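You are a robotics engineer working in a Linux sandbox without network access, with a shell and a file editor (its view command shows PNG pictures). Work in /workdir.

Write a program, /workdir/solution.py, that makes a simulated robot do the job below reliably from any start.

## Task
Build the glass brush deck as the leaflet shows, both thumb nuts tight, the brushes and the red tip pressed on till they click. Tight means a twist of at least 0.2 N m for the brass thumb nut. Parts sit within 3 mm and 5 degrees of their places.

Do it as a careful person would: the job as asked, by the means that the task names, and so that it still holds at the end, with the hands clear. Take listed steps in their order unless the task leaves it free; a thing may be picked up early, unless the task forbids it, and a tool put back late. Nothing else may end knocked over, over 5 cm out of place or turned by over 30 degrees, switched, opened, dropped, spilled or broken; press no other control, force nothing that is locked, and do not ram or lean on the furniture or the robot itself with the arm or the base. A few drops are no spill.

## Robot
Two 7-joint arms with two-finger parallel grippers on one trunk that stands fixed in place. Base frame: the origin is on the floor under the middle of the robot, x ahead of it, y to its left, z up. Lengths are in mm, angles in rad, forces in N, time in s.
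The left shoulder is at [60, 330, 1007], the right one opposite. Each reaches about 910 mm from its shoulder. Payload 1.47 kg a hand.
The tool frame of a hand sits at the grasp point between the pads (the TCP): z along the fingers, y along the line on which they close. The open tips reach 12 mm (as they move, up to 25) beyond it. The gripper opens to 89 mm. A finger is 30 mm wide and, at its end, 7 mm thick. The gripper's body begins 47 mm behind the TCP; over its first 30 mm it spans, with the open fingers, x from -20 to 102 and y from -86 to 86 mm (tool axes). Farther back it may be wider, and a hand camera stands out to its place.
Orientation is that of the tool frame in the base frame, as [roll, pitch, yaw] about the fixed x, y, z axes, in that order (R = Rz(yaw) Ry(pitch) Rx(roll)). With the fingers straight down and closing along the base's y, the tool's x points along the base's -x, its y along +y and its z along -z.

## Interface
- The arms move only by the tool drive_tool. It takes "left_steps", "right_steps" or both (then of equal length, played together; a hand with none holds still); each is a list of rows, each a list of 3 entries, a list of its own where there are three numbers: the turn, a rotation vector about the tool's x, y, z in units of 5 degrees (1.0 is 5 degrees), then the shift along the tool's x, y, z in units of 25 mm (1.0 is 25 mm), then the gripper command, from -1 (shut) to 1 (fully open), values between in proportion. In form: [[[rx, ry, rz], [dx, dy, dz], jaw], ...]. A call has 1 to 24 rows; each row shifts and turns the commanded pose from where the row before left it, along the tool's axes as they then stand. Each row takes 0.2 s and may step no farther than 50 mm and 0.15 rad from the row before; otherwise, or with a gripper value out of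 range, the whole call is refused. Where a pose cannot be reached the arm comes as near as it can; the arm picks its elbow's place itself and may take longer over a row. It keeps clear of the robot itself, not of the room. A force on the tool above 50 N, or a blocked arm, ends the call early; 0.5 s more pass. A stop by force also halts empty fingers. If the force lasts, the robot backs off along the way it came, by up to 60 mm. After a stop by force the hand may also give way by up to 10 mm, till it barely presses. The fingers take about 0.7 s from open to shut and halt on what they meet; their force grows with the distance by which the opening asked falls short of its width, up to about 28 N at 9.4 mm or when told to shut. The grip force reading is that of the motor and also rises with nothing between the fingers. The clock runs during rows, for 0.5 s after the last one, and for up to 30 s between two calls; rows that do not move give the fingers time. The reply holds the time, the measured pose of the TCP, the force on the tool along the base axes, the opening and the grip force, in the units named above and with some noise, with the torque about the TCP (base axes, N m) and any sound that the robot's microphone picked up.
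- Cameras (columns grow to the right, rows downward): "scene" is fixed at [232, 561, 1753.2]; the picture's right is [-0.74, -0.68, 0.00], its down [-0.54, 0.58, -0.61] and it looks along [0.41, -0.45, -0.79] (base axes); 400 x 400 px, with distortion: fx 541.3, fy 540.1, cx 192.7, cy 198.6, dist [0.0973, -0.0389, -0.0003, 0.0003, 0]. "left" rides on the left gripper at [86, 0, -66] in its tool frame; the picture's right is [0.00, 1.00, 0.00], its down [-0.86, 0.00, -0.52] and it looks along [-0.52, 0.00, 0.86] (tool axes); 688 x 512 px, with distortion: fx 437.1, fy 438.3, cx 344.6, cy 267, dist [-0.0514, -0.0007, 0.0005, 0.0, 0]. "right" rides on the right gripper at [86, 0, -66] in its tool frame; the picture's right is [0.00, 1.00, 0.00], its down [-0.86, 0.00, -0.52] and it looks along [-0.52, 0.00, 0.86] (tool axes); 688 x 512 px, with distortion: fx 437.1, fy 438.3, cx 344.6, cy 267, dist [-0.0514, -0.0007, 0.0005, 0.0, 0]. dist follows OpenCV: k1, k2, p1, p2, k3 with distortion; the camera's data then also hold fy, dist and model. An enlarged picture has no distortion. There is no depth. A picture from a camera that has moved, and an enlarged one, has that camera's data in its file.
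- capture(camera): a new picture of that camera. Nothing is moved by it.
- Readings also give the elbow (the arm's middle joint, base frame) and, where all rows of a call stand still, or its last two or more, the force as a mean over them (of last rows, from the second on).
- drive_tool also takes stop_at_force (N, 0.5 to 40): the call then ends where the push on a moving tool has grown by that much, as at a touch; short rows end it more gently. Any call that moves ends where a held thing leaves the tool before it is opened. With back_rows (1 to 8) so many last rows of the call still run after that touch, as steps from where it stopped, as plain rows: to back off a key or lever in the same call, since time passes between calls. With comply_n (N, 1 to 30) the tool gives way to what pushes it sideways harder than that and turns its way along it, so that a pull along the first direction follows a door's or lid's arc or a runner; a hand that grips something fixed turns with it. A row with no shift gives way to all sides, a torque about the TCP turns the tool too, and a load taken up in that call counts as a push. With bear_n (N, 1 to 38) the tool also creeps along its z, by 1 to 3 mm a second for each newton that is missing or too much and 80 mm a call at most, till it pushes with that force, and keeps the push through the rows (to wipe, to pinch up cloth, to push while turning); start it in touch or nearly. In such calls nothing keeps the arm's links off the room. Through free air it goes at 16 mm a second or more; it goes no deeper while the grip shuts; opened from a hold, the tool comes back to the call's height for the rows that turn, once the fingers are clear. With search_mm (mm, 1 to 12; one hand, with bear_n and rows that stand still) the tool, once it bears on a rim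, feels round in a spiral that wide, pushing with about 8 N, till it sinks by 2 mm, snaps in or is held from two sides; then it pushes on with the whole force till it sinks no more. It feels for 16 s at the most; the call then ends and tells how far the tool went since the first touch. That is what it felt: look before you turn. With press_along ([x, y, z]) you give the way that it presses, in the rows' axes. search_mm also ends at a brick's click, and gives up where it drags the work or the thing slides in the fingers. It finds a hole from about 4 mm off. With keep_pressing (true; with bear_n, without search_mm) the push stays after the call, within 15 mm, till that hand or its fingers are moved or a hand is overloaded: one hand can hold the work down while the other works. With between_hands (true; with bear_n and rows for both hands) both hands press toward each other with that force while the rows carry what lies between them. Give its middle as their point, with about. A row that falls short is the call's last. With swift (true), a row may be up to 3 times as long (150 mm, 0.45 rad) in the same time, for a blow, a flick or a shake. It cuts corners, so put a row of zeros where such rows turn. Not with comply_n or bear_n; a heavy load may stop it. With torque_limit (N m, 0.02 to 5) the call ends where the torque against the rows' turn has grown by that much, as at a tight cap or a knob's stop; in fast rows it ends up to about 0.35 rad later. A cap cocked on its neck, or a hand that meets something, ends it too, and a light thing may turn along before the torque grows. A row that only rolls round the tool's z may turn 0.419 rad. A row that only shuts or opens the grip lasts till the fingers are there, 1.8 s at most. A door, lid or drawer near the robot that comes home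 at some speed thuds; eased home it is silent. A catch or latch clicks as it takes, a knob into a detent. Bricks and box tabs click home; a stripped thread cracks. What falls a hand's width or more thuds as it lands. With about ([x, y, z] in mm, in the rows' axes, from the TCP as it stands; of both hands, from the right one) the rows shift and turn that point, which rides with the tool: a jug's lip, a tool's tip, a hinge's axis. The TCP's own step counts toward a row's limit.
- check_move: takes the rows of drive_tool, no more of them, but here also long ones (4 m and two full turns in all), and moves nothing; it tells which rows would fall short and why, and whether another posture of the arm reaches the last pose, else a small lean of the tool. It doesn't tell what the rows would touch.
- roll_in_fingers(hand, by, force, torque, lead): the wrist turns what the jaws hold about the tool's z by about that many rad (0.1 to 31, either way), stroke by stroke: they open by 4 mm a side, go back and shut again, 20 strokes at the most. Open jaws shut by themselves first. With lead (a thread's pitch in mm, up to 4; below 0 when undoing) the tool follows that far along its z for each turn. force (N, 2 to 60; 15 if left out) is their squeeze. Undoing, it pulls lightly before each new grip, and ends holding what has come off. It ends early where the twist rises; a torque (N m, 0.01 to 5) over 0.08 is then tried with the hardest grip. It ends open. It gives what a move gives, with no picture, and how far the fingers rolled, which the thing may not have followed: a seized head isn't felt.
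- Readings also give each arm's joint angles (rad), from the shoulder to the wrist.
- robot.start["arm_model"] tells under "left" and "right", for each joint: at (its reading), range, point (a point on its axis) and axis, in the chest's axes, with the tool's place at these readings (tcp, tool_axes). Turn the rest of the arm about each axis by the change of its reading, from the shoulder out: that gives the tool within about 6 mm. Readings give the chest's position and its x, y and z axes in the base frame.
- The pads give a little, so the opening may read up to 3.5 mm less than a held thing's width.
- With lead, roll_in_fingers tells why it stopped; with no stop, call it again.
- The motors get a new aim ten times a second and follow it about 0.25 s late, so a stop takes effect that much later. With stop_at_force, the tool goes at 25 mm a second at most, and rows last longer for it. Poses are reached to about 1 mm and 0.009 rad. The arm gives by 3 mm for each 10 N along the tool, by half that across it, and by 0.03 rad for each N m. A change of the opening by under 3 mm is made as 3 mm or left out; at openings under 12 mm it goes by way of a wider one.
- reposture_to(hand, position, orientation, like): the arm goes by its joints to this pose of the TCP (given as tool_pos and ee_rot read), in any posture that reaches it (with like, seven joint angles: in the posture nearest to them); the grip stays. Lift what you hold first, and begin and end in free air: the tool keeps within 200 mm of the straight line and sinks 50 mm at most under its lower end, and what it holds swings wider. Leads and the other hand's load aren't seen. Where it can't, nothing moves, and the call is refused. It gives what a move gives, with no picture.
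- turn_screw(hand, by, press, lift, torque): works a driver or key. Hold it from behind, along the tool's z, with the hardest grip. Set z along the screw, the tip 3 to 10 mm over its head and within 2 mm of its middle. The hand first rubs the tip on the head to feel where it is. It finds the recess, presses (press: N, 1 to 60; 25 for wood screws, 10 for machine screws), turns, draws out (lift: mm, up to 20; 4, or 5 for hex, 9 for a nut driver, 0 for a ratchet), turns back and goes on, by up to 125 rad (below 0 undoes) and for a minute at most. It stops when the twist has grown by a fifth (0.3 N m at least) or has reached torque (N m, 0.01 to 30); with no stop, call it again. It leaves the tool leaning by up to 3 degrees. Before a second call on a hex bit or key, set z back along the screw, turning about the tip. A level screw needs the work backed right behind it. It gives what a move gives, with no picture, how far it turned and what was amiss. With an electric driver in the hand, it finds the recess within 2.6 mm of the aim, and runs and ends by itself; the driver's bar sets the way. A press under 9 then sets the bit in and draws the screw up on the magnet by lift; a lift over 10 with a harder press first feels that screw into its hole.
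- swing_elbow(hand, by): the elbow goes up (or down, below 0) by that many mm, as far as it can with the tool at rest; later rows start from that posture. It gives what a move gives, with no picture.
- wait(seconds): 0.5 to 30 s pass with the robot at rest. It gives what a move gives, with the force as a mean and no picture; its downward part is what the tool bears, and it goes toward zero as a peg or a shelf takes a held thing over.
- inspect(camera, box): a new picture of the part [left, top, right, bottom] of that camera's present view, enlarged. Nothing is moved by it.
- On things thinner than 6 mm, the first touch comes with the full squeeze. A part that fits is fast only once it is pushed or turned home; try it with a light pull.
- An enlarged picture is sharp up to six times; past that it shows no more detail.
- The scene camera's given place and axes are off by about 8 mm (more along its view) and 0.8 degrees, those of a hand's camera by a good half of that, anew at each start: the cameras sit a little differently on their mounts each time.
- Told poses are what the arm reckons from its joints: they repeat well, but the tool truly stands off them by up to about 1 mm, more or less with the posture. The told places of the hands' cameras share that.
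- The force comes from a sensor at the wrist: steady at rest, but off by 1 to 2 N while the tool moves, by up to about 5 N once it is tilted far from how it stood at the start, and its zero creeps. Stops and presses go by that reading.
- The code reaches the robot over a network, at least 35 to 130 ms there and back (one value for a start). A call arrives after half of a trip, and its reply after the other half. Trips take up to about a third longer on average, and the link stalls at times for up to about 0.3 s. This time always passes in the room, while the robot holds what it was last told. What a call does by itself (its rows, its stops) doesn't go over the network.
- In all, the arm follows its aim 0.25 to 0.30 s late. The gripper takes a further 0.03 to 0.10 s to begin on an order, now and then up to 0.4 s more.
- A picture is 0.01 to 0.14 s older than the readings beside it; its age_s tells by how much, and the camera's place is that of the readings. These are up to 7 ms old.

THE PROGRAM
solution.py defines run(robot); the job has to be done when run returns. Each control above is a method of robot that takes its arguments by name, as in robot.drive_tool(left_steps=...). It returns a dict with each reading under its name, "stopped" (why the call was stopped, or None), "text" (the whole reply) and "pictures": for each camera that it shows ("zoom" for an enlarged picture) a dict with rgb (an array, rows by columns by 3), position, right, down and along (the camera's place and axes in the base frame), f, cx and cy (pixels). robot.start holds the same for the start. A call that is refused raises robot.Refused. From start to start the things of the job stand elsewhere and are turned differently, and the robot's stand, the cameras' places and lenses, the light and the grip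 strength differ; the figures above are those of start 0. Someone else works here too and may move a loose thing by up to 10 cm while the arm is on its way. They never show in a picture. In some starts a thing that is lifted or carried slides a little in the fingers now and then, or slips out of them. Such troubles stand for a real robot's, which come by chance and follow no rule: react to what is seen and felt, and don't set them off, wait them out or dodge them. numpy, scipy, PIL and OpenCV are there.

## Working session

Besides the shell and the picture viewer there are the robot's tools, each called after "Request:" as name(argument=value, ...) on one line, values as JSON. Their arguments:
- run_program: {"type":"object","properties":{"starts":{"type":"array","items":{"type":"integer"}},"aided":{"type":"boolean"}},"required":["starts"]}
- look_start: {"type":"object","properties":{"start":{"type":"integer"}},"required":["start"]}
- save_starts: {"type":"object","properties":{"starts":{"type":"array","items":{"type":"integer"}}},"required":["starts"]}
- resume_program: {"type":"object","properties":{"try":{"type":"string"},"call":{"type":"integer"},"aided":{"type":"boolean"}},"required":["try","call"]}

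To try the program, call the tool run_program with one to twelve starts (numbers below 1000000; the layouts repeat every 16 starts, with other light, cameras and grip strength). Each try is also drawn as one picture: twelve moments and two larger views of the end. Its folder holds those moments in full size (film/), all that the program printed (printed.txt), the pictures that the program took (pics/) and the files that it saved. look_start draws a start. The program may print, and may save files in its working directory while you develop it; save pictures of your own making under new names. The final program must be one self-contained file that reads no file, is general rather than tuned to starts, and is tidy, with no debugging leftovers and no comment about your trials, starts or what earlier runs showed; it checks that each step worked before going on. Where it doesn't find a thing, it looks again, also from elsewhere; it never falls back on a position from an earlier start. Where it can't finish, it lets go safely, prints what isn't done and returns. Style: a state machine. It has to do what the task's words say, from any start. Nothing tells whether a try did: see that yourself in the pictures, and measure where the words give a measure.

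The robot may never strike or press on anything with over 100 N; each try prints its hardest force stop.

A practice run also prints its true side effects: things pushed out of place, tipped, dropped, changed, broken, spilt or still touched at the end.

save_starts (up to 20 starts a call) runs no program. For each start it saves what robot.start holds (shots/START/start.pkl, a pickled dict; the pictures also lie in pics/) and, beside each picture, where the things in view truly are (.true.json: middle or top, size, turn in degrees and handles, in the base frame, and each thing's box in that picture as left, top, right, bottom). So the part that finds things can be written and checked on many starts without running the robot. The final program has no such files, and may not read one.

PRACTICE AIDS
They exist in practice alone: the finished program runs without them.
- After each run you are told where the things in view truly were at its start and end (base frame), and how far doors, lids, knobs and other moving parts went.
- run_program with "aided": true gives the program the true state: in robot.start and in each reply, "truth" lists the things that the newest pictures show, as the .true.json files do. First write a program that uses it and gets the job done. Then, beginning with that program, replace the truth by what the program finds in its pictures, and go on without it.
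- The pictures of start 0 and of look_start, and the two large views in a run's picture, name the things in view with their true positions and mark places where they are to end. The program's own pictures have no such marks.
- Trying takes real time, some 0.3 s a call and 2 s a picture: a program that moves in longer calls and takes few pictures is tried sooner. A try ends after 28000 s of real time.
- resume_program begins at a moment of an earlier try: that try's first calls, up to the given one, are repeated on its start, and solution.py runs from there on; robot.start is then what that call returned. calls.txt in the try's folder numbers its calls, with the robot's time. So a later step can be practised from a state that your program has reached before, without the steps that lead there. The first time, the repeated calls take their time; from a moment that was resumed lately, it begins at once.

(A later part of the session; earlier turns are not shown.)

```bash
cd /workdir/dev && sed -n 1,380p p4_job.py
```

```text
# ---------------------------------------------------------------- the job

BOARDS = [(630, 290), (630, -290)]
LOOKOUTS = [(x, y) for x in (600, 720, 840) for y in range(-480, 481, 120)]
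FLAT_LEAN = 1.15  # the fingers may lean so far without the gripper touching the table
BRUSH_LEANS = (-1.0, 1.5)  # and so far to either side when they hold a brush
WAIST_AT = np.array([-3.0, 0.0, 15.0])  # where a toppled part is held, in the tool's axes
TRIES = 6


def is_brush(part):
    return part is TALL or part is SHORT


def is_wheel(part):
    return part is ORANGE or part is WHITE


def is_toppled(part, pose):
    """Whether a part has to be set upright before it can be taken to the case."""
    return part is not PLATE and tilt_of(pose) > (0.25 if is_brush(part) else 0.7)


def solid(pose, radius, low, high):
    return placed(pose, (rings(MIDDLE, radius, low) + rings(MIDDLE, radius, high)).points)


def fit_standing(view, part, guess):
    """Share and pose of a round part that stands on the board or on the table."""
    pose = fit([view], part.outline, guess, (0, 1, 3))[1]
    return fit([view], part.outline, pose_at(pose, np.clip(pose[3], TABLE_Z, BOARD_Z + 6)))


def fit_fallen(views, part, guess, half):
    """Poses of the parts of one kind near `guess`, in any attitude, the surest first."""
    views, least = ([view.combed() for view in views], 0.48) if is_brush(part) else (views, 0.7)
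    view, size, matches, places = views[-1], max(part.radius, part.height), [], []
    for form in part.forms:
        hits = [hit for rise in (-4, 12, 28, 44) for hit in search(
            view, form.outline, pose_at(guess, BOARD_Z + rise), half, form.yaws, 1.1 + size / 130, 2, np.inf)]
        for score, pose in sorted(hits, key=lambda hit: -hit[0])[:4]:
            share, pose = fit(views, form.outline, pose, range(6), (3 + size / 25, 3.0, 2.0, 1.2))
            trace('   form', np.arccos(form.axes[2, 2]), score, share, share * len(form.outline.points), pose) if share > 0.5 else 0  #dev
            if (share > least and tilt_of(pose) < 0.35 and TABLE_Z - 2.5 - 30 * tilt_of(pose) < pose[3] < SPINDLE_Z + 10
                    and part.colour(*view.colour(placed(pose, form.patch)))):
                matches.append(((share - 0.4) * len(form.outline.points),
                                pose_from(placed(pose, form.foot), axes_of(pose) @ form.axes)))
    for _, pose in sorted(matches, key=lambda match: -match[0]):
        if all(apart(middle(part, pose), middle(part, other)) > part.radius for other in places):
            places.append(pose)
    return places


def middle(part, pose):
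    return placed(pose, UP * part.height / 2)


def bulk(part, pose):
    """Upright cylinders (x, y, radius, top) that hold a part."""
    if part is PLATE:
        return [np.insert(placed(pose, (x, y, top)), 2, radius) for x, y, radius, top in PLATE_BULK]
    along, across = abs(np.cos(tilt_of(pose))), np.sin(tilt_of(pose))
    if is_brush(part):
        slices = [(z, part.radius) for z in np.linspace(20, part.height - 16, 4)] + [(part.height, 10)]
        return [np.insert(placed(pose, UP * z) + UP * radius * across, 2, radius) for z, radius in slices]
    x, y, z = middle(part, pose)
    return [(x, y, max(part.radius, part.height / 2 * across), z + part.height / 2 * along + part.radius * across)]


def distance(points, cylinders):
    """How far some points stay from upright cylinders; below zero inside them."""
    x, y, radius, top = np.array(cylinders, float).T[..., None]
    return np.maximum(np.hypot(points[:, 0] - x, points[:, 1] - y) - radius, points[:, 2] - top).min()


def grasp_pose(part, pose, lean):
    """For taking a part whose own x points away from the arm: the tool's place over it and on it, and its axes."""
    behind = (3.0 if is_brush(part) else 7.0) + 15 * (LEAN - abs(lean))
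    ahead = (TABS[0][0] if part is PLATE else 0.0) - behind * np.sign(lean)
    rot = axes_of(pose) @ attitude(0, lean)
    lowest = rot @ (CORNER * (np.sign(lean), 1, 1))
    return *(placed(pose, [(ahead, 0, part.height + 6), (ahead, 0, part.pinch)]) - lowest), rot


class Job:
    """The state machine: each state is a method that returns the name of the next."""

    def __init__(self, robot):
        self.robot = robot
        self.state = 'prepare'
        self.hands = [Hand(robot, 'left'), Hand(robot, 'right')]
        self.hand = self.hands[0]
        self.case = None
        self.done = 0  # steps finished
        self.fitted = 0  # steps whose part is on the case
        self.setbacks = 0  # in the present step
        self.part = STEPS[0].part  # in work: that of the present step, or a brush that is in its way
        self.loose = []  # (part, pose) of what was seen lying about
        self.source = pose_at(BOARDS[0], BOARD_Z)  # where the part in work lay
        self.lean = LEAN  # of the fingers against the axis of the part that they hold
        self.home = self.source  # the last level place that a part was taken from
        self.bays = []  # where the small parts lay at first
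        self.tried = []  # tool axes with which the part in work was reached for
        self.fallen = set()  # names of the parts that may lie in any attitude

    def run(self):
        while self.state:
            note(self)  #dev
            try:
                self.state = getattr(self, self.state)()
            except (Setback, self.robot.Refused) as setback:
                print(f'{self.part.name}, {self.state}: {setback}')
                trace('SETBACK', setback)  #dev
                self.setbacks += 1
                self.state = 'recover' if self.setbacks < TRIES else 'finish' if self.setbacks < TRIES + 2 else None
        for step in STEPS[self.done:]:
            print('not done:', step.part.name)

    @property
    def step(self):
        return STEPS[min(self.done, len(STEPS) - 1)]

    def target(self, step=None):
        return placed(self.case, at((step or self.step).place, 0))[:2]

    # ---- moving about

    def park(self, hand):
        if not hand.parked:
            hand.rise(CLEAR_Z)
            hand.reposture([520, hand.shoulder[1], 1020], attitude(0))
            hand.parked = True

    def use_hand_near(self, point):
        """Takes the arm that is nearest to a point and clears the other away."""
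        self.hand, other = sorted(self.hands, key=lambda hand: apart(hand.shoulder, point))
        self.park(other)
        return self.hand

    def standing(self):
        """All parts whose place is known, as (part, pose)."""
        return [(step.part, pose_at(self.target(step), step.seat, self.case[2]))
                for step in STEPS[:self.fitted]] + self.loose

    def posts(self):
        return [(part, pose) for part, pose in self.standing() if is_brush(part)]

    def obstacles(self):
        """The parts and the case as upright cylinders."""
        cylinders = [cylinder for part, pose in self.standing() for cylinder in bulk(part, pose)]
        if self.case is not None:
            cylinders += [(*placed(self.case, (x, y, 0))[:2], radius, top) for x, y, radius, top in CASE_BULK]
        return cylinders

    def clearance(self, pos, rot):
        return distance(pos + self.hand.shape() @ rot.T, self.obstacles() + [(0, 0, np.inf, TABLE_Z - 10)])

    def merit(self, pos, rot):
        """How good a pose of the empty hand is for taking a part: free, within reach, and not tried in vain."""
        repeats = sum(np.linalg.norm(turn_between(rot, other)) < 0.3 for other in self.tried)
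        room = self.clearance(pos, rot)
        return min(room, 3 * room, 6) + 40 * self.hand.reaches(pos, rot) - 4 * repeats

    def blocker(self, rot, *places):
        """The loose brush that stands most in the way of the hand at these places, or None."""
        points = np.vstack([place + self.hand.shape() @ rot.T for place in places])
        brushes = [(-distance(points, bulk(part, pose)), (part, pose)) for part, pose in self.loose
                   if is_brush(part) and not is_toppled(part, pose)]
        return best_of(brushes + [(-4 if self.tried else 2, None)])[1]

    def skyline(self, pos):
        """The height of the tallest thing near the hand's way to a point."""
        here = self.hand.pos
        return max([SPINDLE_Z] + [pose[3] + part.height + 13 for part, pose in self.posts()
                                  if apart(pose, here) + apart(pose, pos) < apart(here, pos) + 250])

    def travel(self, pos, rot):
        """Takes the empty hand to a pose, over whatever stands in between."""
        hand, goal = self.hand, pos
        while self.clearance(pos, rot) < 2:
            pos = pos + 15 * UP
        spin = turn_between(hand.rot, rot)
        if any(self.clearance(hand.pos + share * (pos - hand.pos), hand.rot @ turn(share * spin)) < 12
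               for share in np.linspace(0, 1, 3 + int(apart(hand.pos, pos) / 15))[1:-1]):
            level = max(self.skyline(pos) + 45, pos[2])
            hand.rise(level)
            hand.go(at(pos, level), rot)
        if hand.go(pos, rot) or (pos is not goal and hand.go(goal, stop_at_force=6)):
            raise Setback('the arm was stopped on its way')

    def look_down(self, point, height, afresh=False):
        """A picture from straight over a point, or from as near to there as the arm can go."""
        hand = self.hand
        bearing = hand.bearing(point)
        point = point - toward(bearing) * max(0.0, apart(point, hand.shoulder) - LEANING_REACH + 20)
        pos, rot = hand.viewpoint(point, height, bearing)
        while self.clearance(pos, rot) < 12:
            pos[2] += 10
        if afresh or hand.twist > 1.3:
            hand.swing_towards(pos, rot)
        self.travel(pos, rot)
        return hand.look()

    def convey(self, goal):
        """Takes the held part over a pose, low and round the standing brushes."""
        hand, step = self.hand, self.step
        posts = [pose for _, pose in self.posts() if apart(pose, goal) > 1]
        level = max(step.entry, SPINDLE_Z) + 14
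        way = route(hand.held(), goal, posts, hand.shoulder)
        if way is None:
            way, level = [goal], max(pose[3] + part.height for part, pose in self.posts()) + 25
        sag = step.part.radius * np.sin(tilt_of(hand.held()))
        hand.go(hand.pos + UP * (level + sag - hand.held()[3]), step=25)
        for corner in way:
            self.check_grip()
            hand.bring(pose_at(corner, level, goal[2] if apart(corner, goal) < 1 else hand.bearing(corner)), step=25)
        self.check_grip()
        if hand.twist > 1.8:
            trace('untwist', hand.twist)  #dev
            hand.rise(CLEAR_Z + step.part.height)
            hand.reposture(hand.pos, hand.aim)
            hand.bring(pose_at(goal, level, goal[2]))
            self.check_grip()

    def hover(self, pose):
        """Puts the held part exactly at a pose."""
        self.hand.bring(pose)
        self.hand.settle(at(pose, pose[3]), self.hand.grip[0])
        self.check_grip()

    def lower(self, seat, leeway):
        """Lowers the held part by feel, feeling round if it stands on a rim; tells whether it got down."""
        hand = self.hand
        for feel in (False, False, True, False):
            if feel:
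                hand.press(8, search_mm=5)
            else:
                hand.go(hand.pos + UP * (seat - 2.5 - hand.held()[3]), stop_at_force=5)
            trace('lower', hand.held(), seat, hand.force)  #dev
            self.check_grip()
            if hand.held()[3] < seat + leeway:
                return True
        return False

    def let_go(self):
        hand = self.hand
        hand.ease()
        hand.set_jaws(max(hand.width, self.part.width) + 16)
        hand.grip = None
        hand.rise(hand.pos[2] + 60)

    def put_back(self):
        """Sets what the hand still holds down where it lay, and frees the hand."""
        hand = self.hand
        if hand.grip and self.grip_is_good():
            hand.ease()
            self.convey(self.home)
            self.hover(pose_at(self.home, self.home[3] + 20, self.home[2]))
            self.lower(self.home[3], 6)
        self.let_go()

    # ---- finding things

    def find_case(self, view, rises=(0.0,)):
        """Measures the case in a picture; gives its pose as seen, or None."""
        parts = [step.part.name for step in STEPS[:self.fitted]]
        outline = BOLTED_CASE if self.done >= 8 else SHUT_CASE if PLATE.name in parts else OPEN_CASE
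        least = 0.6 if outline is OPEN_CASE else 0.45
        view = View(view.picture, self.hand.mount, view.clear.copy())
        for part, pose in self.posts():
            view.cover(solid(pose, part.radius + 2, 15, part.height - 15))
            view.cover(solid(pose, 15, 0, part.height + 13 * (part is TALL)))
        share, pose = (0.0, None) if self.case is None else pin_down(view, outline, self.case, rises)
        if share < least:
            least += 0.12  # away from where it was, it takes a better match
            rough = search(view, outline, pose_at(view.pos, 0), 170, ALL_YAWS, 2.0)[0][1]
            share, pose = pin_down(view, outline, rough, rises)
        trace('case', share, pose)  #dev
        if share < least:
            return None
        yaw = 0.0 if self.case is None else self.case[2]
        pose[2] = yaw + wrap(pose[2] - yaw, np.pi)
        self.case = pose_at(pose, 0, pose[2])
        return pose

    def seek_case(self, rises=(0.0,)):
        """Looks for the case where it was, then from other places; tells whether it was seen."""
        places = ([] if self.case is None else [self.case]) + [(700, 0), (700, -130), (700, 130), (620, 0), (780, 0)]
        return any(self.find_case(self.look_down(at(place, RIM_Z), 330), rises) is not None for place in places)

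    def on_case(self, point):
        return bool(np.all(np.abs((at(point, 0) - at(self.case, 0)) @ axes_of(self.case)) < (82, 94, 1)))

    def spot(self, view, part, guess, half):
        """The loose parts of one kind that a picture shows near `guess`."""
        if part is PLATE:
            hits = search(view, part.outline, pose_at(guess, BOARD_Z + 6), half, ALL_YAWS, 2.0, 2)
            matches = [fit([view], part.outline, pose, range(6), (6.0, 3.5, 2.0, 1.2, 1.0)) for _, pose in hits]
        else:
            hits = search(view, part.outline, pose_at(guess, BOARD_Z), half, count=2 + int(half / 25))
            matches = [fit_standing(view, part, pose) for score, pose in hits if score > 0.3]
        for share, pose in matches:  #dev
            trace('  spot ' + part.name, share, pose, view.colour(placed(pose, part.patch))) if half < 100 and share > 0.5 else 0  #dev
        return [pose for share, pose in matches
                if share > 0.6 and part.colour(*view.colour(placed(pose, part.patch))) and not self.on_case(pose)]

    def spot_fallen(self, views, guess, half):
        """The loose parts of the kind in work near `guess` if such a one has fallen, the surest first."""
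        part = self.part
        seats = [middle(part, pose) for kind, pose in self.standing()[:self.fitted] if kind is part]
        return [pose for pose in (fit_fallen(views, part, guess, half) if part.name in self.fallen else [])
                if all(apart(middle(part, pose), seat) > 8 or middle(part, pose)[2] > seat[2] + 9 for seat in seats)]

    def survey(self, place):
        """Notes all loose parts that show from one lookout."""
        self.use_hand_near(place).opening = FULL_OPENING
        view = self.look_down(at(place, BOARD_Z), 350)
        kinds = {step.part.name: step.part for step in STEPS[self.fitted:]}.values()
        for part, pose in ([(part, pose) for part in kinds for pose in self.spot(view, part, place, 240)]
                           + [(self.part, pose) for pose in self.spot_fallen([view], place, 60 + self.part.radius / 2)]):
            self.forget(part, pose)
            self.loose.append((part, pose))
        trace('survey', np.array(place[:2]), *[f'{p.name.split()[-2]}{q[[0, 1, 3]].round()}' + (f'T{tilt_of(q):.1f}' if tilt_of(q) > 0.1 else '') for p, q in self.loose if not self.fallen or p is self.part])  #dev

    def forget(self, part, pose):
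        self.loose = [(p, q) for p, q in self.loose
                      if p is not part or apart(middle(p, q), middle(p, pose)) > part.radius + 5]

    def pick_out(self, guess):
        """Measures the part in work from two sides; tells whether it is where it was noted."""
        part = self.part
        hand = self.use_hand_near(0.7 * guess + 0.3 * self.home if part.name in self.fallen else guess)
        hand.opening = part.width + 18
        top = at(middle(part, guess), max(cylinder[3] for cylinder in bulk(part, guess)))
        height = 220 if part is PLATE or is_brush(part) and is_toppled(part, guess) else 170
        aside = 60 * toward(hand.bearing(guess) + np.pi / 2)
        views = [self.look_down(top + aside, height, afresh=True), self.look_down(top, height)]
        self.forget(part, guess)
        roughs = self.spot(views[1], part, guess, 25)
        if not (roughs and is_brush(part)) or is_toppled(part, guess):
            roughs = self.spot_fallen(views, top, 25)[:1] or roughs
        if not roughs:
            return False
        trace('rough', roughs[0])  #dev
        if is_toppled(part, roughs[0]):
            self.source = roughs[0]
            return True
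        if part is PLATE or is_wheel(part) or tilt_of(roughs[0]) > 0.3:
            free = range(6) if part is PLATE else (0, 1, 3, 4, 5)
        else:
            free, roughs = (0, 1, 3), [pose_at(rough, rough[3]) for rough in roughs]
        share, pose = best_of([fit(views, part.outline, rough, free) for rough in roughs])
        trace('picked', share, pose)  #dev
        if tilt_of(pose) < 0.04:
            pose[4:] = 0
        for level in (BOARD_Z, TABLE_Z):
            if abs(pose[3] - level) < 3 and tilt_of(pose) == 0:
                pose[3] = level
        self.source = pose
        return share > 0.55

    def free_side(self):
        """The part's pose with its x turned to the way from which the fingers come at it best, and their lean."""
        part, pose = self.part, self.source
        bearing, choices = self.hand.bearing(pose), []
        for swing in [wrap(pose[2] - bearing, np.pi)] if part is PLATE else np.linspace(-2.6, 2.6, 27):
            for lean in (LEAN,) if part is PLATE or is_brush(part) else (LEAN, -0.2, 0.2, 0.8, 1.0):
                choice = np.r_[pose[:2], bearing + swing, pose[3:]]
                above, pos, rot = grasp_pose(part, choice, lean)
                merit = min(self.merit(above, rot), self.merit(pos, rot)) - abs(swing) - 6 * (lean != LEAN)
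                choices.append((merit, choice, lean))
        trace('free side', *best_of(choices)) if best_of(choices)[0] < 45.7 else 0  #dev
        return best_of(choices)[1:]

    def side_grasp(self):
        """The tool's pose across the waist of the toppled part, and the lean at which the part would stand upright."""
        hand, part, pose = self.hand, self.part, self.source
        waist, shape = placed(pose, UP * part.waist), hand.shape()
        ground = pose[3] + np.min(np.array(part.profile) @ (-np.sin(tilt_of(pose)), np.cos(tilt_of(pose))))
        choices = []
```

```bash
cd /workdir/dev && sed -n 381,720p p4_job.py
```

```text
        for spin in np.arange(0, 2 * np.pi, np.pi / 16):
            for lean in np.arange(-1.95 if is_brush(part) else 0.45, 3.7, 0.1):
                rot = axes_of(pose) @ attitude(spin, lean)
                pos = waist - rot @ WAIST_AT
                lift = max(0.0, ground + 1.5 - np.min(pos[2] + shape @ rot[2]))
                swing = abs(wrap(np.arctan2(rot[0, 1], -rot[1, 1]) - hand.bearing(pos)))
                if rot[2, 2] < -0.8 and lift < 11 and swing < 2.75:
                    merit = (self.merit(pos + UP * lift, rot) - 8 * max(lean, -1.4 * lean, FLAT_LEAN)
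                             - 0.5 * lift - 6 * abs(rot[2, 1]) - 0.3 * swing)
                    choices.append((merit, pos + UP * lift, rot, lean))
        if not choices:
            raise Setback('it lies where it cannot be taken')
        trace('side grasp', best_of(choices)[0], best_of(choices)[1], best_of(choices)[2][:, 2], best_of(choices)[3], len(choices))  #dev
        return best_of(choices)[1:]

    def free_bay(self, barred):
        """The tool's pose for setting the held part down, as upright as can be, where there is most room."""
        hand, part, choices = self.hand, self.part, []
        lean, shifts = self.lean if is_brush(part) else min(self.lean, FLAT_LEAN), (0, 25)
        if not BRUSH_LEANS[0] < lean < BRUSH_LEANS[1]:  # it is laid down again, to be taken in a better way
            lean, shifts = lean - np.sign(lean) * np.pi / 2 + 0.35, (25, 50)
        body = np.vstack([rings(MIDDLE, radius, z - part.waist).points for radius, z in part.profile])
        body = body @ attitude(0, self.lean)
        height = max(-np.min(body @ attitude(0, lean)[2]), 12)
        for spot in [at(bay, bay[3] + height) + (shift, 0, 0) for bay in self.bays for shift in shifts]:
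            detour = 0.01 * apart(spot, hand.pos) + 60 * sum(apart(spot, place) < 50 for place in barred)
            for swing in np.linspace(-2.1, 2.1, 15):
                rot = attitude(hand.bearing(spot) + swing, lean)
                pos = spot - rot @ WAIST_AT
                if hand.reaches(pos + 60 * UP, rot):
                    around = distance(spot + body @ rot.T, self.obstacles())
                    room = min(3 * self.clearance(pos, rot), 24) + min(3 * around - 20, 0.3 * around, 20)
                    choices.append((room - detour - 2 * abs(abs(swing) - 0.6), pos, rot))
        if not choices:
            raise Setback('there is no place to set it down')
        trace('bay', best_of(choices)[0], best_of(choices)[1], best_of(choices)[2][:, 2])  #dev
        return best_of(choices)[1:]

    def measure_grip(self, view):
        """Corrects where the part sits in the jaws, if it can be made out there."""
        hand, part = self.hand, self.part
        pose = hand.held()
        free = range(6) if part is PLATE else (0, 1)
        share, seen = fit([view], part.in_hand, pose, free)
        if share < 0.6:
            starts = [np.r_[shift * toward(pose[2])[:2], 0, drop, 0, 0] for shift in (-8, -4, 4, 8) for drop in (0, -4)]
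            share, seen = best_of([(share + 0.05, seen)] + [fit([view], part.in_hand, pose + s, free) for s in starts])
        trace('in hand', share, seen - pose, hand.width)  #dev
        if share > 0.5:
            hand.hold(seen)

    def grip_is_good(self):
        return abs(self.hand.width - self.part.width) < 3.5

    def check_grip(self):
        if not self.grip_is_good():
            raise Setback('it is not in the jaws as it should be')

    def seen_in_place(self):
        """Looks whether the part in work is at its place on the case; gives its pose as seen, or None."""
        part, seat = self.part, self.step.seat
        self.fitted = self.done + 1
        for height in (170, 230):
            view = self.look_down(at(self.target(), seat + part.height), height + 50 * (part is PLATE))
            self.find_case(view)
            share, pose = fit([view], part.outline, pose_at(self.target(), seat, self.case[2]),
                              (0, 1) if is_brush(part) else (0, 1, 3))
            trace('in place', share, pose[:2] - self.target(), pose[3] - seat, view.colour(placed(pose, part.patch)))  #dev
            if (share > 0.5 and apart(pose, self.target()) < 3.5 and -11 < pose[3] - seat < 6
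                    and part.colour(*view.colour(placed(pose, part.patch)))):
                return pose
        self.fitted = self.done
        return None

    def over_target(self, z):
        """The pose for the held part over its place, with the gripper's links turned clear of the tall brush."""
        target = self.target()
        yaw = self.case[2] if self.part is PLATE else self.hand.bearing(target)
        if self.part is SHORT:
            off = wrap(np.arctan2(self.case[1] - target[1], self.case[0] - target[0]) - yaw)
            if 1.7 < abs(off) < 2.5:
                yaw += off - np.sign(off) * (1.7 if abs(off) < 2.25 else 2.5)
        return pose_at(target, z, yaw)

    def detour(self, trouble):
        self.setbacks += 0.25
        if self.setbacks > TRIES:
            raise Setback(trouble)

    def make_room(self, brush, pose):
        """Leaves the part in work for a brush that hems it in; gives the state that takes that brush away."""
        self.detour('it stays hemmed in')
        self.loose.append((self.part, self.source))
        self.part, self.tried = brush, []
        if not self.pick_out(pose):
            raise Setback('it is no longer where it was seen')
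        return 'upend'

    # ---- states

    def prepare(self):
        """Learns how each hand's camera sits, from five views of the bare case."""
        rises = range(-12, 13, 4)
        for hand in self.hands:
            self.park(hand)
        for hand in [hand for hand in self.hands if not hand.mount.any()]:
            self.hand = hand
            if not self.seek_case(rises):
                raise Setback('the case is not to be seen')
            bearing, views, poses = hand.bearing(self.case), [], []
            for height, aside, swing in ((340, 70, 0), (340, -70, 0), (220, 0, 0), (280, 0, 0.8), (280, 0, -0.8)):
                over = at(self.case, RIM_Z) + aside * toward(bearing + np.pi / 2) - 10 * toward(bearing)
                hand.reposture(*hand.viewpoint(over, height, bearing + swing))
                hand.drive([hand.row()])
                views.append(hand.look())
                poses.append(self.find_case(views[-1], rises))
                if poses[-1] is None:
                    raise Setback('lost sight of the case')
            mount, case, _ = solve_mount(views, OPEN_CASE, poses)
            poses = [pin_down(view.remount(mount), OPEN_CASE, case)[1] for view in views]
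            mount, case, shares = solve_mount(views, OPEN_CASE, poses, mount)
            trace('mount', str([round(float(v), 5) for v in mount]), case, np.array(shares))  #dev
            if min(shares) < 0.6:
                raise Setback('the views of the case disagree')
            hand.mount, self.case = mount, case
            self.park(hand)
        self.setbacks = 0
        for place in BOARDS:
            self.survey(place)
        self.bays = [pose for part, pose in self.loose if part is not PLATE and not is_brush(part)]
        return 'find'

    def find(self):
        """Gets a close view of a part of the kind that is needed next."""
        part, tried = self.part, []
        lookouts = sorted(LOOKOUTS, key=lambda place: apart(place, self.source))
        while True:
            known = [pose for kind, pose in self.loose if kind is part and all(apart(pose, t) > 10 for t in tried)]
            if known:
                tried.append(min(known, key=lambda pose: (is_toppled(part, pose) and apart(pose, self.case) > 200,
                                                          apart(pose, self.case))))
                if self.pick_out(tried[-1]):
                    return 'upend' if is_toppled(part, self.source) else 'grasp'
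                self.survey(tried[-1])
            elif lookouts:
                self.survey(lookouts.pop(0))
            else:
                self.setbacks += 2
                raise Setback('none is to be seen')

    def upend(self):
        """Takes a toppled part across its waist, so that the hand can turn it towards upright."""
        hand, part = self.hand, self.part
        hand.opening = part.girth + 18
        pos, rot, self.lean = self.side_grasp()
        above = pos - 45 * rot[:, 2]
        blocker = self.blocker(rot, above, pos)
        if blocker and part is self.step.part:
            return self.make_room(*blocker)
        if not hand.reaches(pos, rot):
            raise Setback('it lies out of reach')
        self.tried.append(rot)
        hand.swing_towards(above, rot)
        self.travel(above, rot)
        hand.settle(above)
        hand.go(pos, stop_at_force=6)
        hand.set_jaws(0)
        trace('upend', hand.pos - pos, hand.width)  #dev
        if abs(hand.width - part.girth) > 4:
            raise Setback('the toppled part cannot be taken')
        return 'set_down'

    def set_down(self):
        """Sets a part that had to be taken askew down in the open, to be taken afresh."""
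        hand, barred = self.hand, []
        for _ in range(3):
            pos, rot = self.free_bay(barred)
            level = self.skyline(pos) + 45 + max(self.part.waist, self.part.radius)
            hand.rise(level)
            hand.go(hand.pos, attitude(hand.bearing(hand.pos), 0.3))
            hand.go(at(pos, level), rot)
            hand.go(pos - UP * 12, stop_at_force=4)
            hand.go(pos - UP * 12, stop_at_force=4)
            trace('set down', hand.pos - pos, hand.width, hand.force)  #dev
            if hand.pos[2] < pos[2] + 25:
                break
            barred.append(pos)
        self.let_go()
        self.source, self.tried = pose_at(pos, BOARD_Z), []
        self.fallen.add(self.part.name)
        self.survey(pos)
        self.detour('it does not come upright')
        self.part = self.step.part
        return 'find'

    def grasp(self):
        hand, part = self.hand, self.part
        self.source, self.lean = (self.source, LEAN) if self.fitted > self.done else self.free_side()
        above, pos, rot = grasp_pose(part, self.source, self.lean)
        blocker = self.blocker(rot, above, pos)
        if blocker and not is_brush(part):
            return self.make_room(*blocker)
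        self.tried.append(rot)
        self.travel(above, rot)
        hand.settle(above)
        share, pose = fit([hand.look()], part.outline, self.source, (0, 1, 2) if part is PLATE else (0, 1))
        trace('hover', share, pose - self.source)  #dev
        if self.lean == LEAN and (share < 0.45 or apart(pose, self.source) > 3):
            raise Setback('it is no longer where it was seen')
        hand.go(pos, stop_at_force=6)
        if hand.pos[2] > pos[2] + 4:
            raise Setback('the fingers met something')
        hand.set_jaws(0)
        self.check_grip()
        if self.lean != LEAN:
            return 'set_down'
        hand.hold(self.source)
        hand.sounds, self.tried = '', []
        if tilt_of(self.source) == 0 and self.source[3] < BOARD_Z + 12:
            self.home = self.source
        self.measure_grip(hand.look())
        return 'click' if self.fitted > self.done else 'carry'

    def carry(self):
        """Brings the part over its place, measuring both the part in the jaws and the case below."""
        hand, step = self.hand, self.step
        for _ in range(3):
            self.convey(self.over_target(step.entry))
            view = hand.look()
            self.measure_grip(view)
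            if step.part is not PLATE:
                view.cover(solid(hand.held(), step.part.radius + 1, 0, 0.85 * step.part.height))
                self.find_case(view)
            if apart(hand.held(), self.target()) < 15:
                return 'insert'
        raise Setback('the case does not stay put')

    def insert(self):
        step = self.step
        self.hover(self.over_target(step.entry + 4))
        if not self.lower(step.seat, min(0.45 * (step.entry - step.seat), 8)):
            raise Setback('it does not go on')
        return step.finish

    def click(self):
        hand = self.hand
        for force in (16, 24, 33):
            if 'snap' not in hand.sounds and hand.held()[3] > self.step.seat - 8:
                hand.press(force)
                trace('press', force, hand.held(), hand.force, hand.sounds)  #dev
        hand.ease()
        trace('eased', hand.held(), hand.force)  #dev
        if 'snap' not in hand.sounds and not hand.tug():
            raise Setback('it does not click')
        self.let_go()
        return 'advance'

    def release(self):
        self.let_go()
        if self.seen_in_place() is None:
            raise Setback('it is not seen in its place')
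        return 'tighten' if self.part is NUT else 'advance'

    def tighten(self):
        """Runs the nut down with upright fingers until the twist is felt, then snugs it."""
        hand = self.use_hand_near(self.target())
        hand.opening = NUT.width + 12
        view = self.look_down(at(self.target(), STUD_Z), 170)
        self.find_case(view)
        share, nut = fit([view], NUT.outline, pose_at(self.target(), self.step.seat))
        trace('nut', share, nut[:2] - self.target())  #dev
        bearing = hand.bearing(nut)
        lean = max(0.0, apart(nut, hand.shoulder) - UPRIGHT_REACH) / REACH_PER_LEAN
        rot = turn(lean * toward(bearing - np.pi / 2)) @ attitude(bearing + 1.7, 0)
        down = rot[:, 2] / -rot[2, 2]

        def tool_at(room):
            return at(nut, DECK_Z + 8) + down * (8 - room - 28 * lean) - rot[:, 2] * FINGER_END

        above = tool_at(95) - 25 * toward(bearing)
        hand.reposture(above, rot)
        hand.go(tool_at(30), rot)
        hand.settle(tool_at(30))
        hand.go(tool_at(2.5), stop_at_force=6)
        tight = False
        for _ in range(24):
            tight = hand.roll(2.6, force=20, torque=0.28, lead=1.0)
            if hand.width < NUT.width - 4:
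                raise Setback('the nut is not between the jaws')
            hand.go(hand.pos + down * (hand.pos[2] - tool_at(2.5)[2]), rot)
            if tight:
                trace('tight', lean, _, hand.pos)  #dev
                hand.roll(1.2, force=28, torque=0.5)
                break
        hand.go(hand.pos - down * 35)
        hand.go(above)
        hand.reposture(*hand.viewpoint(at(nut, STUD_Z), 210, bearing))
        nut = self.seen_in_place()
        if not tight or nut is None or nut[3] > DECK_Z + 3:
            raise Setback('the nut is not down tight')
        return 'advance'

    def advance(self):
        self.done = self.fitted = self.done + 1
        self.part, self.setbacks = self.step.part, 0
        return 'find' if self.done < len(STEPS) else 'finish'

    def recover(self):
        """Frees the hand, sees how things stand, and takes the step up from there."""
        lost_at, self.fitted = self.hand.pos, self.done
        if self.hand.grip or self.setbacks > 1:
            self.fallen.add(self.part.name)
        self.put_back()
        self.part = self.step.part
        if not all(hand.mount.any() for hand in self.hands):
            return 'prepare'
        if self.seen_in_place() is None:
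            self.seek_case()
            self.source = pose_at(lost_at, BOARD_Z)
            self.survey(lost_at)
            return 'find'
        if self.step.finish == 'click':
            self.source = self.over_target(self.step.seat + 2)
            self.hand.opening = self.part.width + 18
            return 'grasp'
        return 'tighten' if self.part is NUT else 'advance'

    def finish(self):
        if self.done < len(STEPS):
            self.put_back()
        for hand in self.hands:
            self.park(hand)


def run(robot):
    Job(robot).run()
```

```bash
cd /workdir/dev && cat x_dev.py build.sh ex.sh x_drop.py x27.py lg.sh dv.py; ls ../runs | tail -20
```

```text
import pickle, time, copy
np.set_printoptions(suppress=True, precision=2, linewidth=200)
_log, _jlog = open('log.txt', 'w'), open('joints.txt', 'w')
_ctx = {'state': '', 'job': None, 'n': 0, 't': 0, 'views': [], 'snaps': {}}
_PARTS = {s.part.name: s.part for s in STEPS}
def trace(*a):
    s = ' '.join(f'{x:.2f}' if isinstance(x, (float, np.floating)) else str(x) for x in a)
    _log.write(f"{_ctx['t']:.0f} #{_ctx['n']} [{_ctx['job'].done if _ctx['job'] else ''}{_ctx['state']}] {s}\n"); _log.flush()
def note(job):
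    _ctx['state'], _ctx['job'] = job.state, job
    snap = {k: v for k, v in vars(job).items() if k not in ('robot', 'hands', 'hand', 'loose', 'part') and not callable(v)}
    snap['loose'] = [(p.name, q) for p, q in job.loose]; snap['hand'] = job.hands.index(job.hand)
    snap['hands'] = [{k: v for k, v in vars(h).items() if k != 'robot'} for h in job.hands]
    _ctx['snaps'][_ctx['n']] = copy.deepcopy(snap)
    pickle.dump(_ctx['snaps'], open('snaps.pkl', 'wb'))
def restore(robot, folder, n):
    import glob
    snap = pickle.load(open(glob.glob(f'/workdir/runs/{folder}*')[0] + '/snaps.pkl', 'rb'))[n]
    job = Job.__new__(Job); fresh = None
    try: fresh = Job(robot)
    except KeyError: pass
    job = fresh or job
    job.robot = robot
    hands = []
    for d in snap.pop('hands'):
        h = Hand.__new__(Hand); vars(h).update(d); h.robot = robot; hands.append(h)
    job.hands, job.hand = hands, hands[snap.pop('hand')]
    job.loose = [(_PARTS[p], q) for p, q in snap.pop('loose')]
    job.fallen, job.tried, job.lean, job.home = set(), [], LEAN, snap['source']
    if 'home' not in snap:
        snap.pop('bays', 0)
        first = [v for k, v in sorted(pickle.load(open('/workdir/runs/030_start25/snaps.pkl', 'rb')).items()) if v['state'] == 'find'][0]
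        job.bays = [q for p, q in first['loose'] if 'wheel' in p or 'nut' in p or 'tip' in p]
    for h in hands: h.twist = 0.0
    vars(job).update(snap); job.part = job.step.part; _ctx['n'] = n; _ctx['job'] = job
    return job
def watch(hand, reply):
    _ctx['n'] += reply is not hand.robot.start; _ctx['t'] = reply['t']
    _jlog.write(f"{_ctx['n']} {_ctx['job'].done if _ctx['job'] else 0} {_ctx['state'] or '-'} {hand.side} " + ' '.join(f'{v:.0f}' for v in hand.pos) + f" {np.arctan2(hand.rot[0, 1], -hand.rot[1, 1]):.2f} " + ' '.join(f'{v:.2f}' for v in reply[hand.side + '_joint angles']) + '\n'); _jlog.flush()
    s = reply.get('stopped'); odd = {k: str(v)[:90] for k, v in reply.items() if 'reach' in k or (k == 'heard' and v != 'snap') or 'short' in k}
    if s and 'as much as was asked' not in s and 'torque asked' not in s: odd['stopped'] = s[:110]
    if odd: trace('!!', hand.side, hand.pos, hand.width, odd)
def keep(hand, view):
    _ctx['n'] += 1; job = _ctx['job']
    _ctx['views'].append(dict(n=_ctx['n'], state=_ctx['state'], done=job.done, fitted=job.fitted, side=hand.side, mount=hand.mount, case=job.case, pos=hand.pos, rot=hand.rot,
                              width=hand.width, held=hand.held() if hand.grip else None, source=job.source))
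    pickle.dump(_ctx['views'], open('views.pkl', 'wb'))
#!/bin/bash
cd /workdir/dev; cat p[0-9]_*.py "$@" > ../solution.py; python3 -m py_compile ../solution.py
#!/bin/bash
# ex.sh FOLDER CALL PLAN
cd /workdir/dev; echo "def run(robot):
    drops(robot, '$1', $2, $3)" > x27.py; ./build.sh x_dev.py x_drop.py x27.py

def drops(robot, folder, call, plan, read=False, stop=True):
    job = restore(robot, folder, call)
    if read: job.hand.read(robot.start)
    carry = job.carry; ends = {}
    def fake():
        if not plan: return carry()
        f, tilt, side = plan.pop(0); hand = job.hand
        level = max(job.step.entry, 808) + 14
        start = ends.setdefault('start', job.home); goal = job.over_target(level)
        hand.go(hand.pos + UP * (level + 5 - hand.held()[3]), step=25)
        mid = start + f * (goal - start); mid[3] = level; mid[4:] = 0; mid[2] = hand.bearing(mid); mid[0] += side
        if job.posts(): job.convey(mid)
        hand.bring(mid, step=25)
        if tilt > 2:
            b = hand.bearing(hand.pos); hand.go(hand.pos + UP * 60)
            hand.go(hand.pos, attitude(b, 1.2)); hand.go(hand.pos, hand.aim @ turn(UP * 1.5 * np.sign(hand.shoulder[1]))); hand.go(hand.pos, hand.aim @ turn(UP * 1.5 * np.sign(hand.shoulder[1])))
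            hand.go(hand.pos, turn(-(tilt - 1.745) * toward(b + np.pi / 2)) @ hand.aim)
        elif tilt: hand.go(hand.pos + UP * (0 if tilt > 0 else 20), attitude(hand.bearing(hand.pos), LEAN - tilt))
        trace('DROP', f, tilt, hand.held())
        hand.set_jaws(job.step.part.width + 20)
        if tilt > 2: hand.go(hand.pos + UP * 60); hand.swing_towards(hand.pos, attitude(hand.bearing(hand.pos))); hand.go(at(mid, 900))
        else: hand.go(hand.pos + UP * 30, attitude(hand.bearing(hand.pos)))
        job.setbacks = 0
        raise Setback('dropped')
    job.carry = fake
    adv = job.advance
    if stop: job.advance = lambda: (adv(), setattr(job, 'done', 14), None)[2]
    job.run()
def run(robot):
    drops(robot, '058_start52', 320, [(0.1, 0.3, 0), (0.45, -0.3, 0), (0.85, 0.25, 0)])
#!/bin/bash
cut -c1-190 /workdir/runs/$1*/log.txt | grep -v '   form\|hover\|in hand\|\] case\|  spot\|in place 0.[0-4]' | sed -E 's/ +/ /g; s/(black|blue|deck)\[[^]]*\] ?//g' | ${2:-cat}
import sys,glob,json,os
sys.path.insert(0,'/workdir/dev')
for _f in sorted(glob.glob('/workdir/dev/p[0-9]_*.py')): pass
exec(compile(''.join(open(f).read() for f in sorted(glob.glob('/workdir/dev/p[0-9]_*.py'))),'core','exec'))
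np.set_printoptions(suppress=True,precision=2,linewidth=170)
def pics(run,kind=None):
    out=[]
    for f in sorted(glob.glob(f'/workdir/runs/{run}*/pics/*.json')):
        b=os.path.basename(f)
        if b.startswith('000') or 'true' in b or (kind and kind not in b): continue
        d=json.load(open(f)); d['rgb']=cv2.imread(f[:-5]+'.png')[...,::-1].copy(); d['name']=b[:-5]; out.append(d)
    return out
def truth(s):
    return [(t['name'],np.array(t['centre']),np.radians(t['yaw']+90)) for t in json.load(open(f'/workdir/shots/{s}/pics/000_scene.true.json'))['things']]
def draw(view,items,sc=2,crop=None):
    im=cv2.resize(view.rgb.astype(np.uint8)[...,::-1],None,fx=sc,fy=sc,interpolation=cv2.INTER_CUBIC)
    for pts,col in items:
        if pts.shape[1]==3: pts=view.project(pts)
        for u,v in pts: cv2.circle(im,(int(round((u+.5)*sc-.5)),int(round((v+.5)*sc-.5))),1 if sc>2 else 0,col,-1)
    if crop: im=im[crop[1]*sc:crop[3]*sc,crop[0]*sc:crop[2]*sc]
    return im
def sheet(ims,cols,name='a'):
    ims=list(ims); h=max(i.shape[0] for i in ims); w=max(i.shape[1] for i in ims)
    ims=[cv2.copyMakeBorder(i,0,h-i.shape[0],0,w-i.shape[1],cv2.BORDER_CONSTANT) for i in ims]
    while len(ims)%cols: ims.append(np.zeros_like(ims[0]))
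    cv2.imwrite(f'/workdir/dev/{name}.png',np.vstack([np.hstack(ims[i:i+cols]) for i in range(0,len(ims),cols)]))
import pickle
def views(run):
    d=glob.glob(f'/workdir/runs/{run}*')[0]
    meta=pickle.load(open(d+'/views.pkl','rb'))
    fs=[f for f in sorted(glob.glob(d+'/pics/*.json')) if not os.path.basename(f).startswith('000') and 'true' not in f]
    fs=fs[len(fs)-len(meta):]
    out=[]
    for m,f in zip(meta,fs):
        m=dict(m); m['file']=f; out.append(m)
    return out
def load(m,mount=None):
    d=json.load(open(m['file'])); d['rgb']=cv2.imread(m['file'][:-5]+'.png')[...,::-1].copy()
    view=View(d,m['mount'] if mount is None else mount)
    for side in (1, -1):
        finger = [(x, side * (m['width'] / 2 + y), z) for x in (-16, 16) for y, z in ((0, FINGER_END + 1), (12, FINGER_END + 1), (0, -25), (36, -25))]
        view.cover(m['pos'] + finger @ m['rot'].T)
    return view
def trace(*a): pass
def label(im,t):
    im=np.ascontiguousarray(im); cv2.putText(im,str(t),(4,16),0,0.5,(0,255,255),1); return im
def small(v,t='',sc=0.6): return label(cv2.resize(v.rgb.astype(np.uint8)[...,::-1],None,fx=sc,fy=sc,interpolation=cv2.INTER_AREA),t)
053_start25
054_start25
055_start25
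056_start25
057_start25
058_start51
058_start52
058_start53
058_start54
058_start55
058_start56
059_start56
060_start55
061_start56
062_start52
063_start52
064_start52
065_start52
066_start52
067_start52
```

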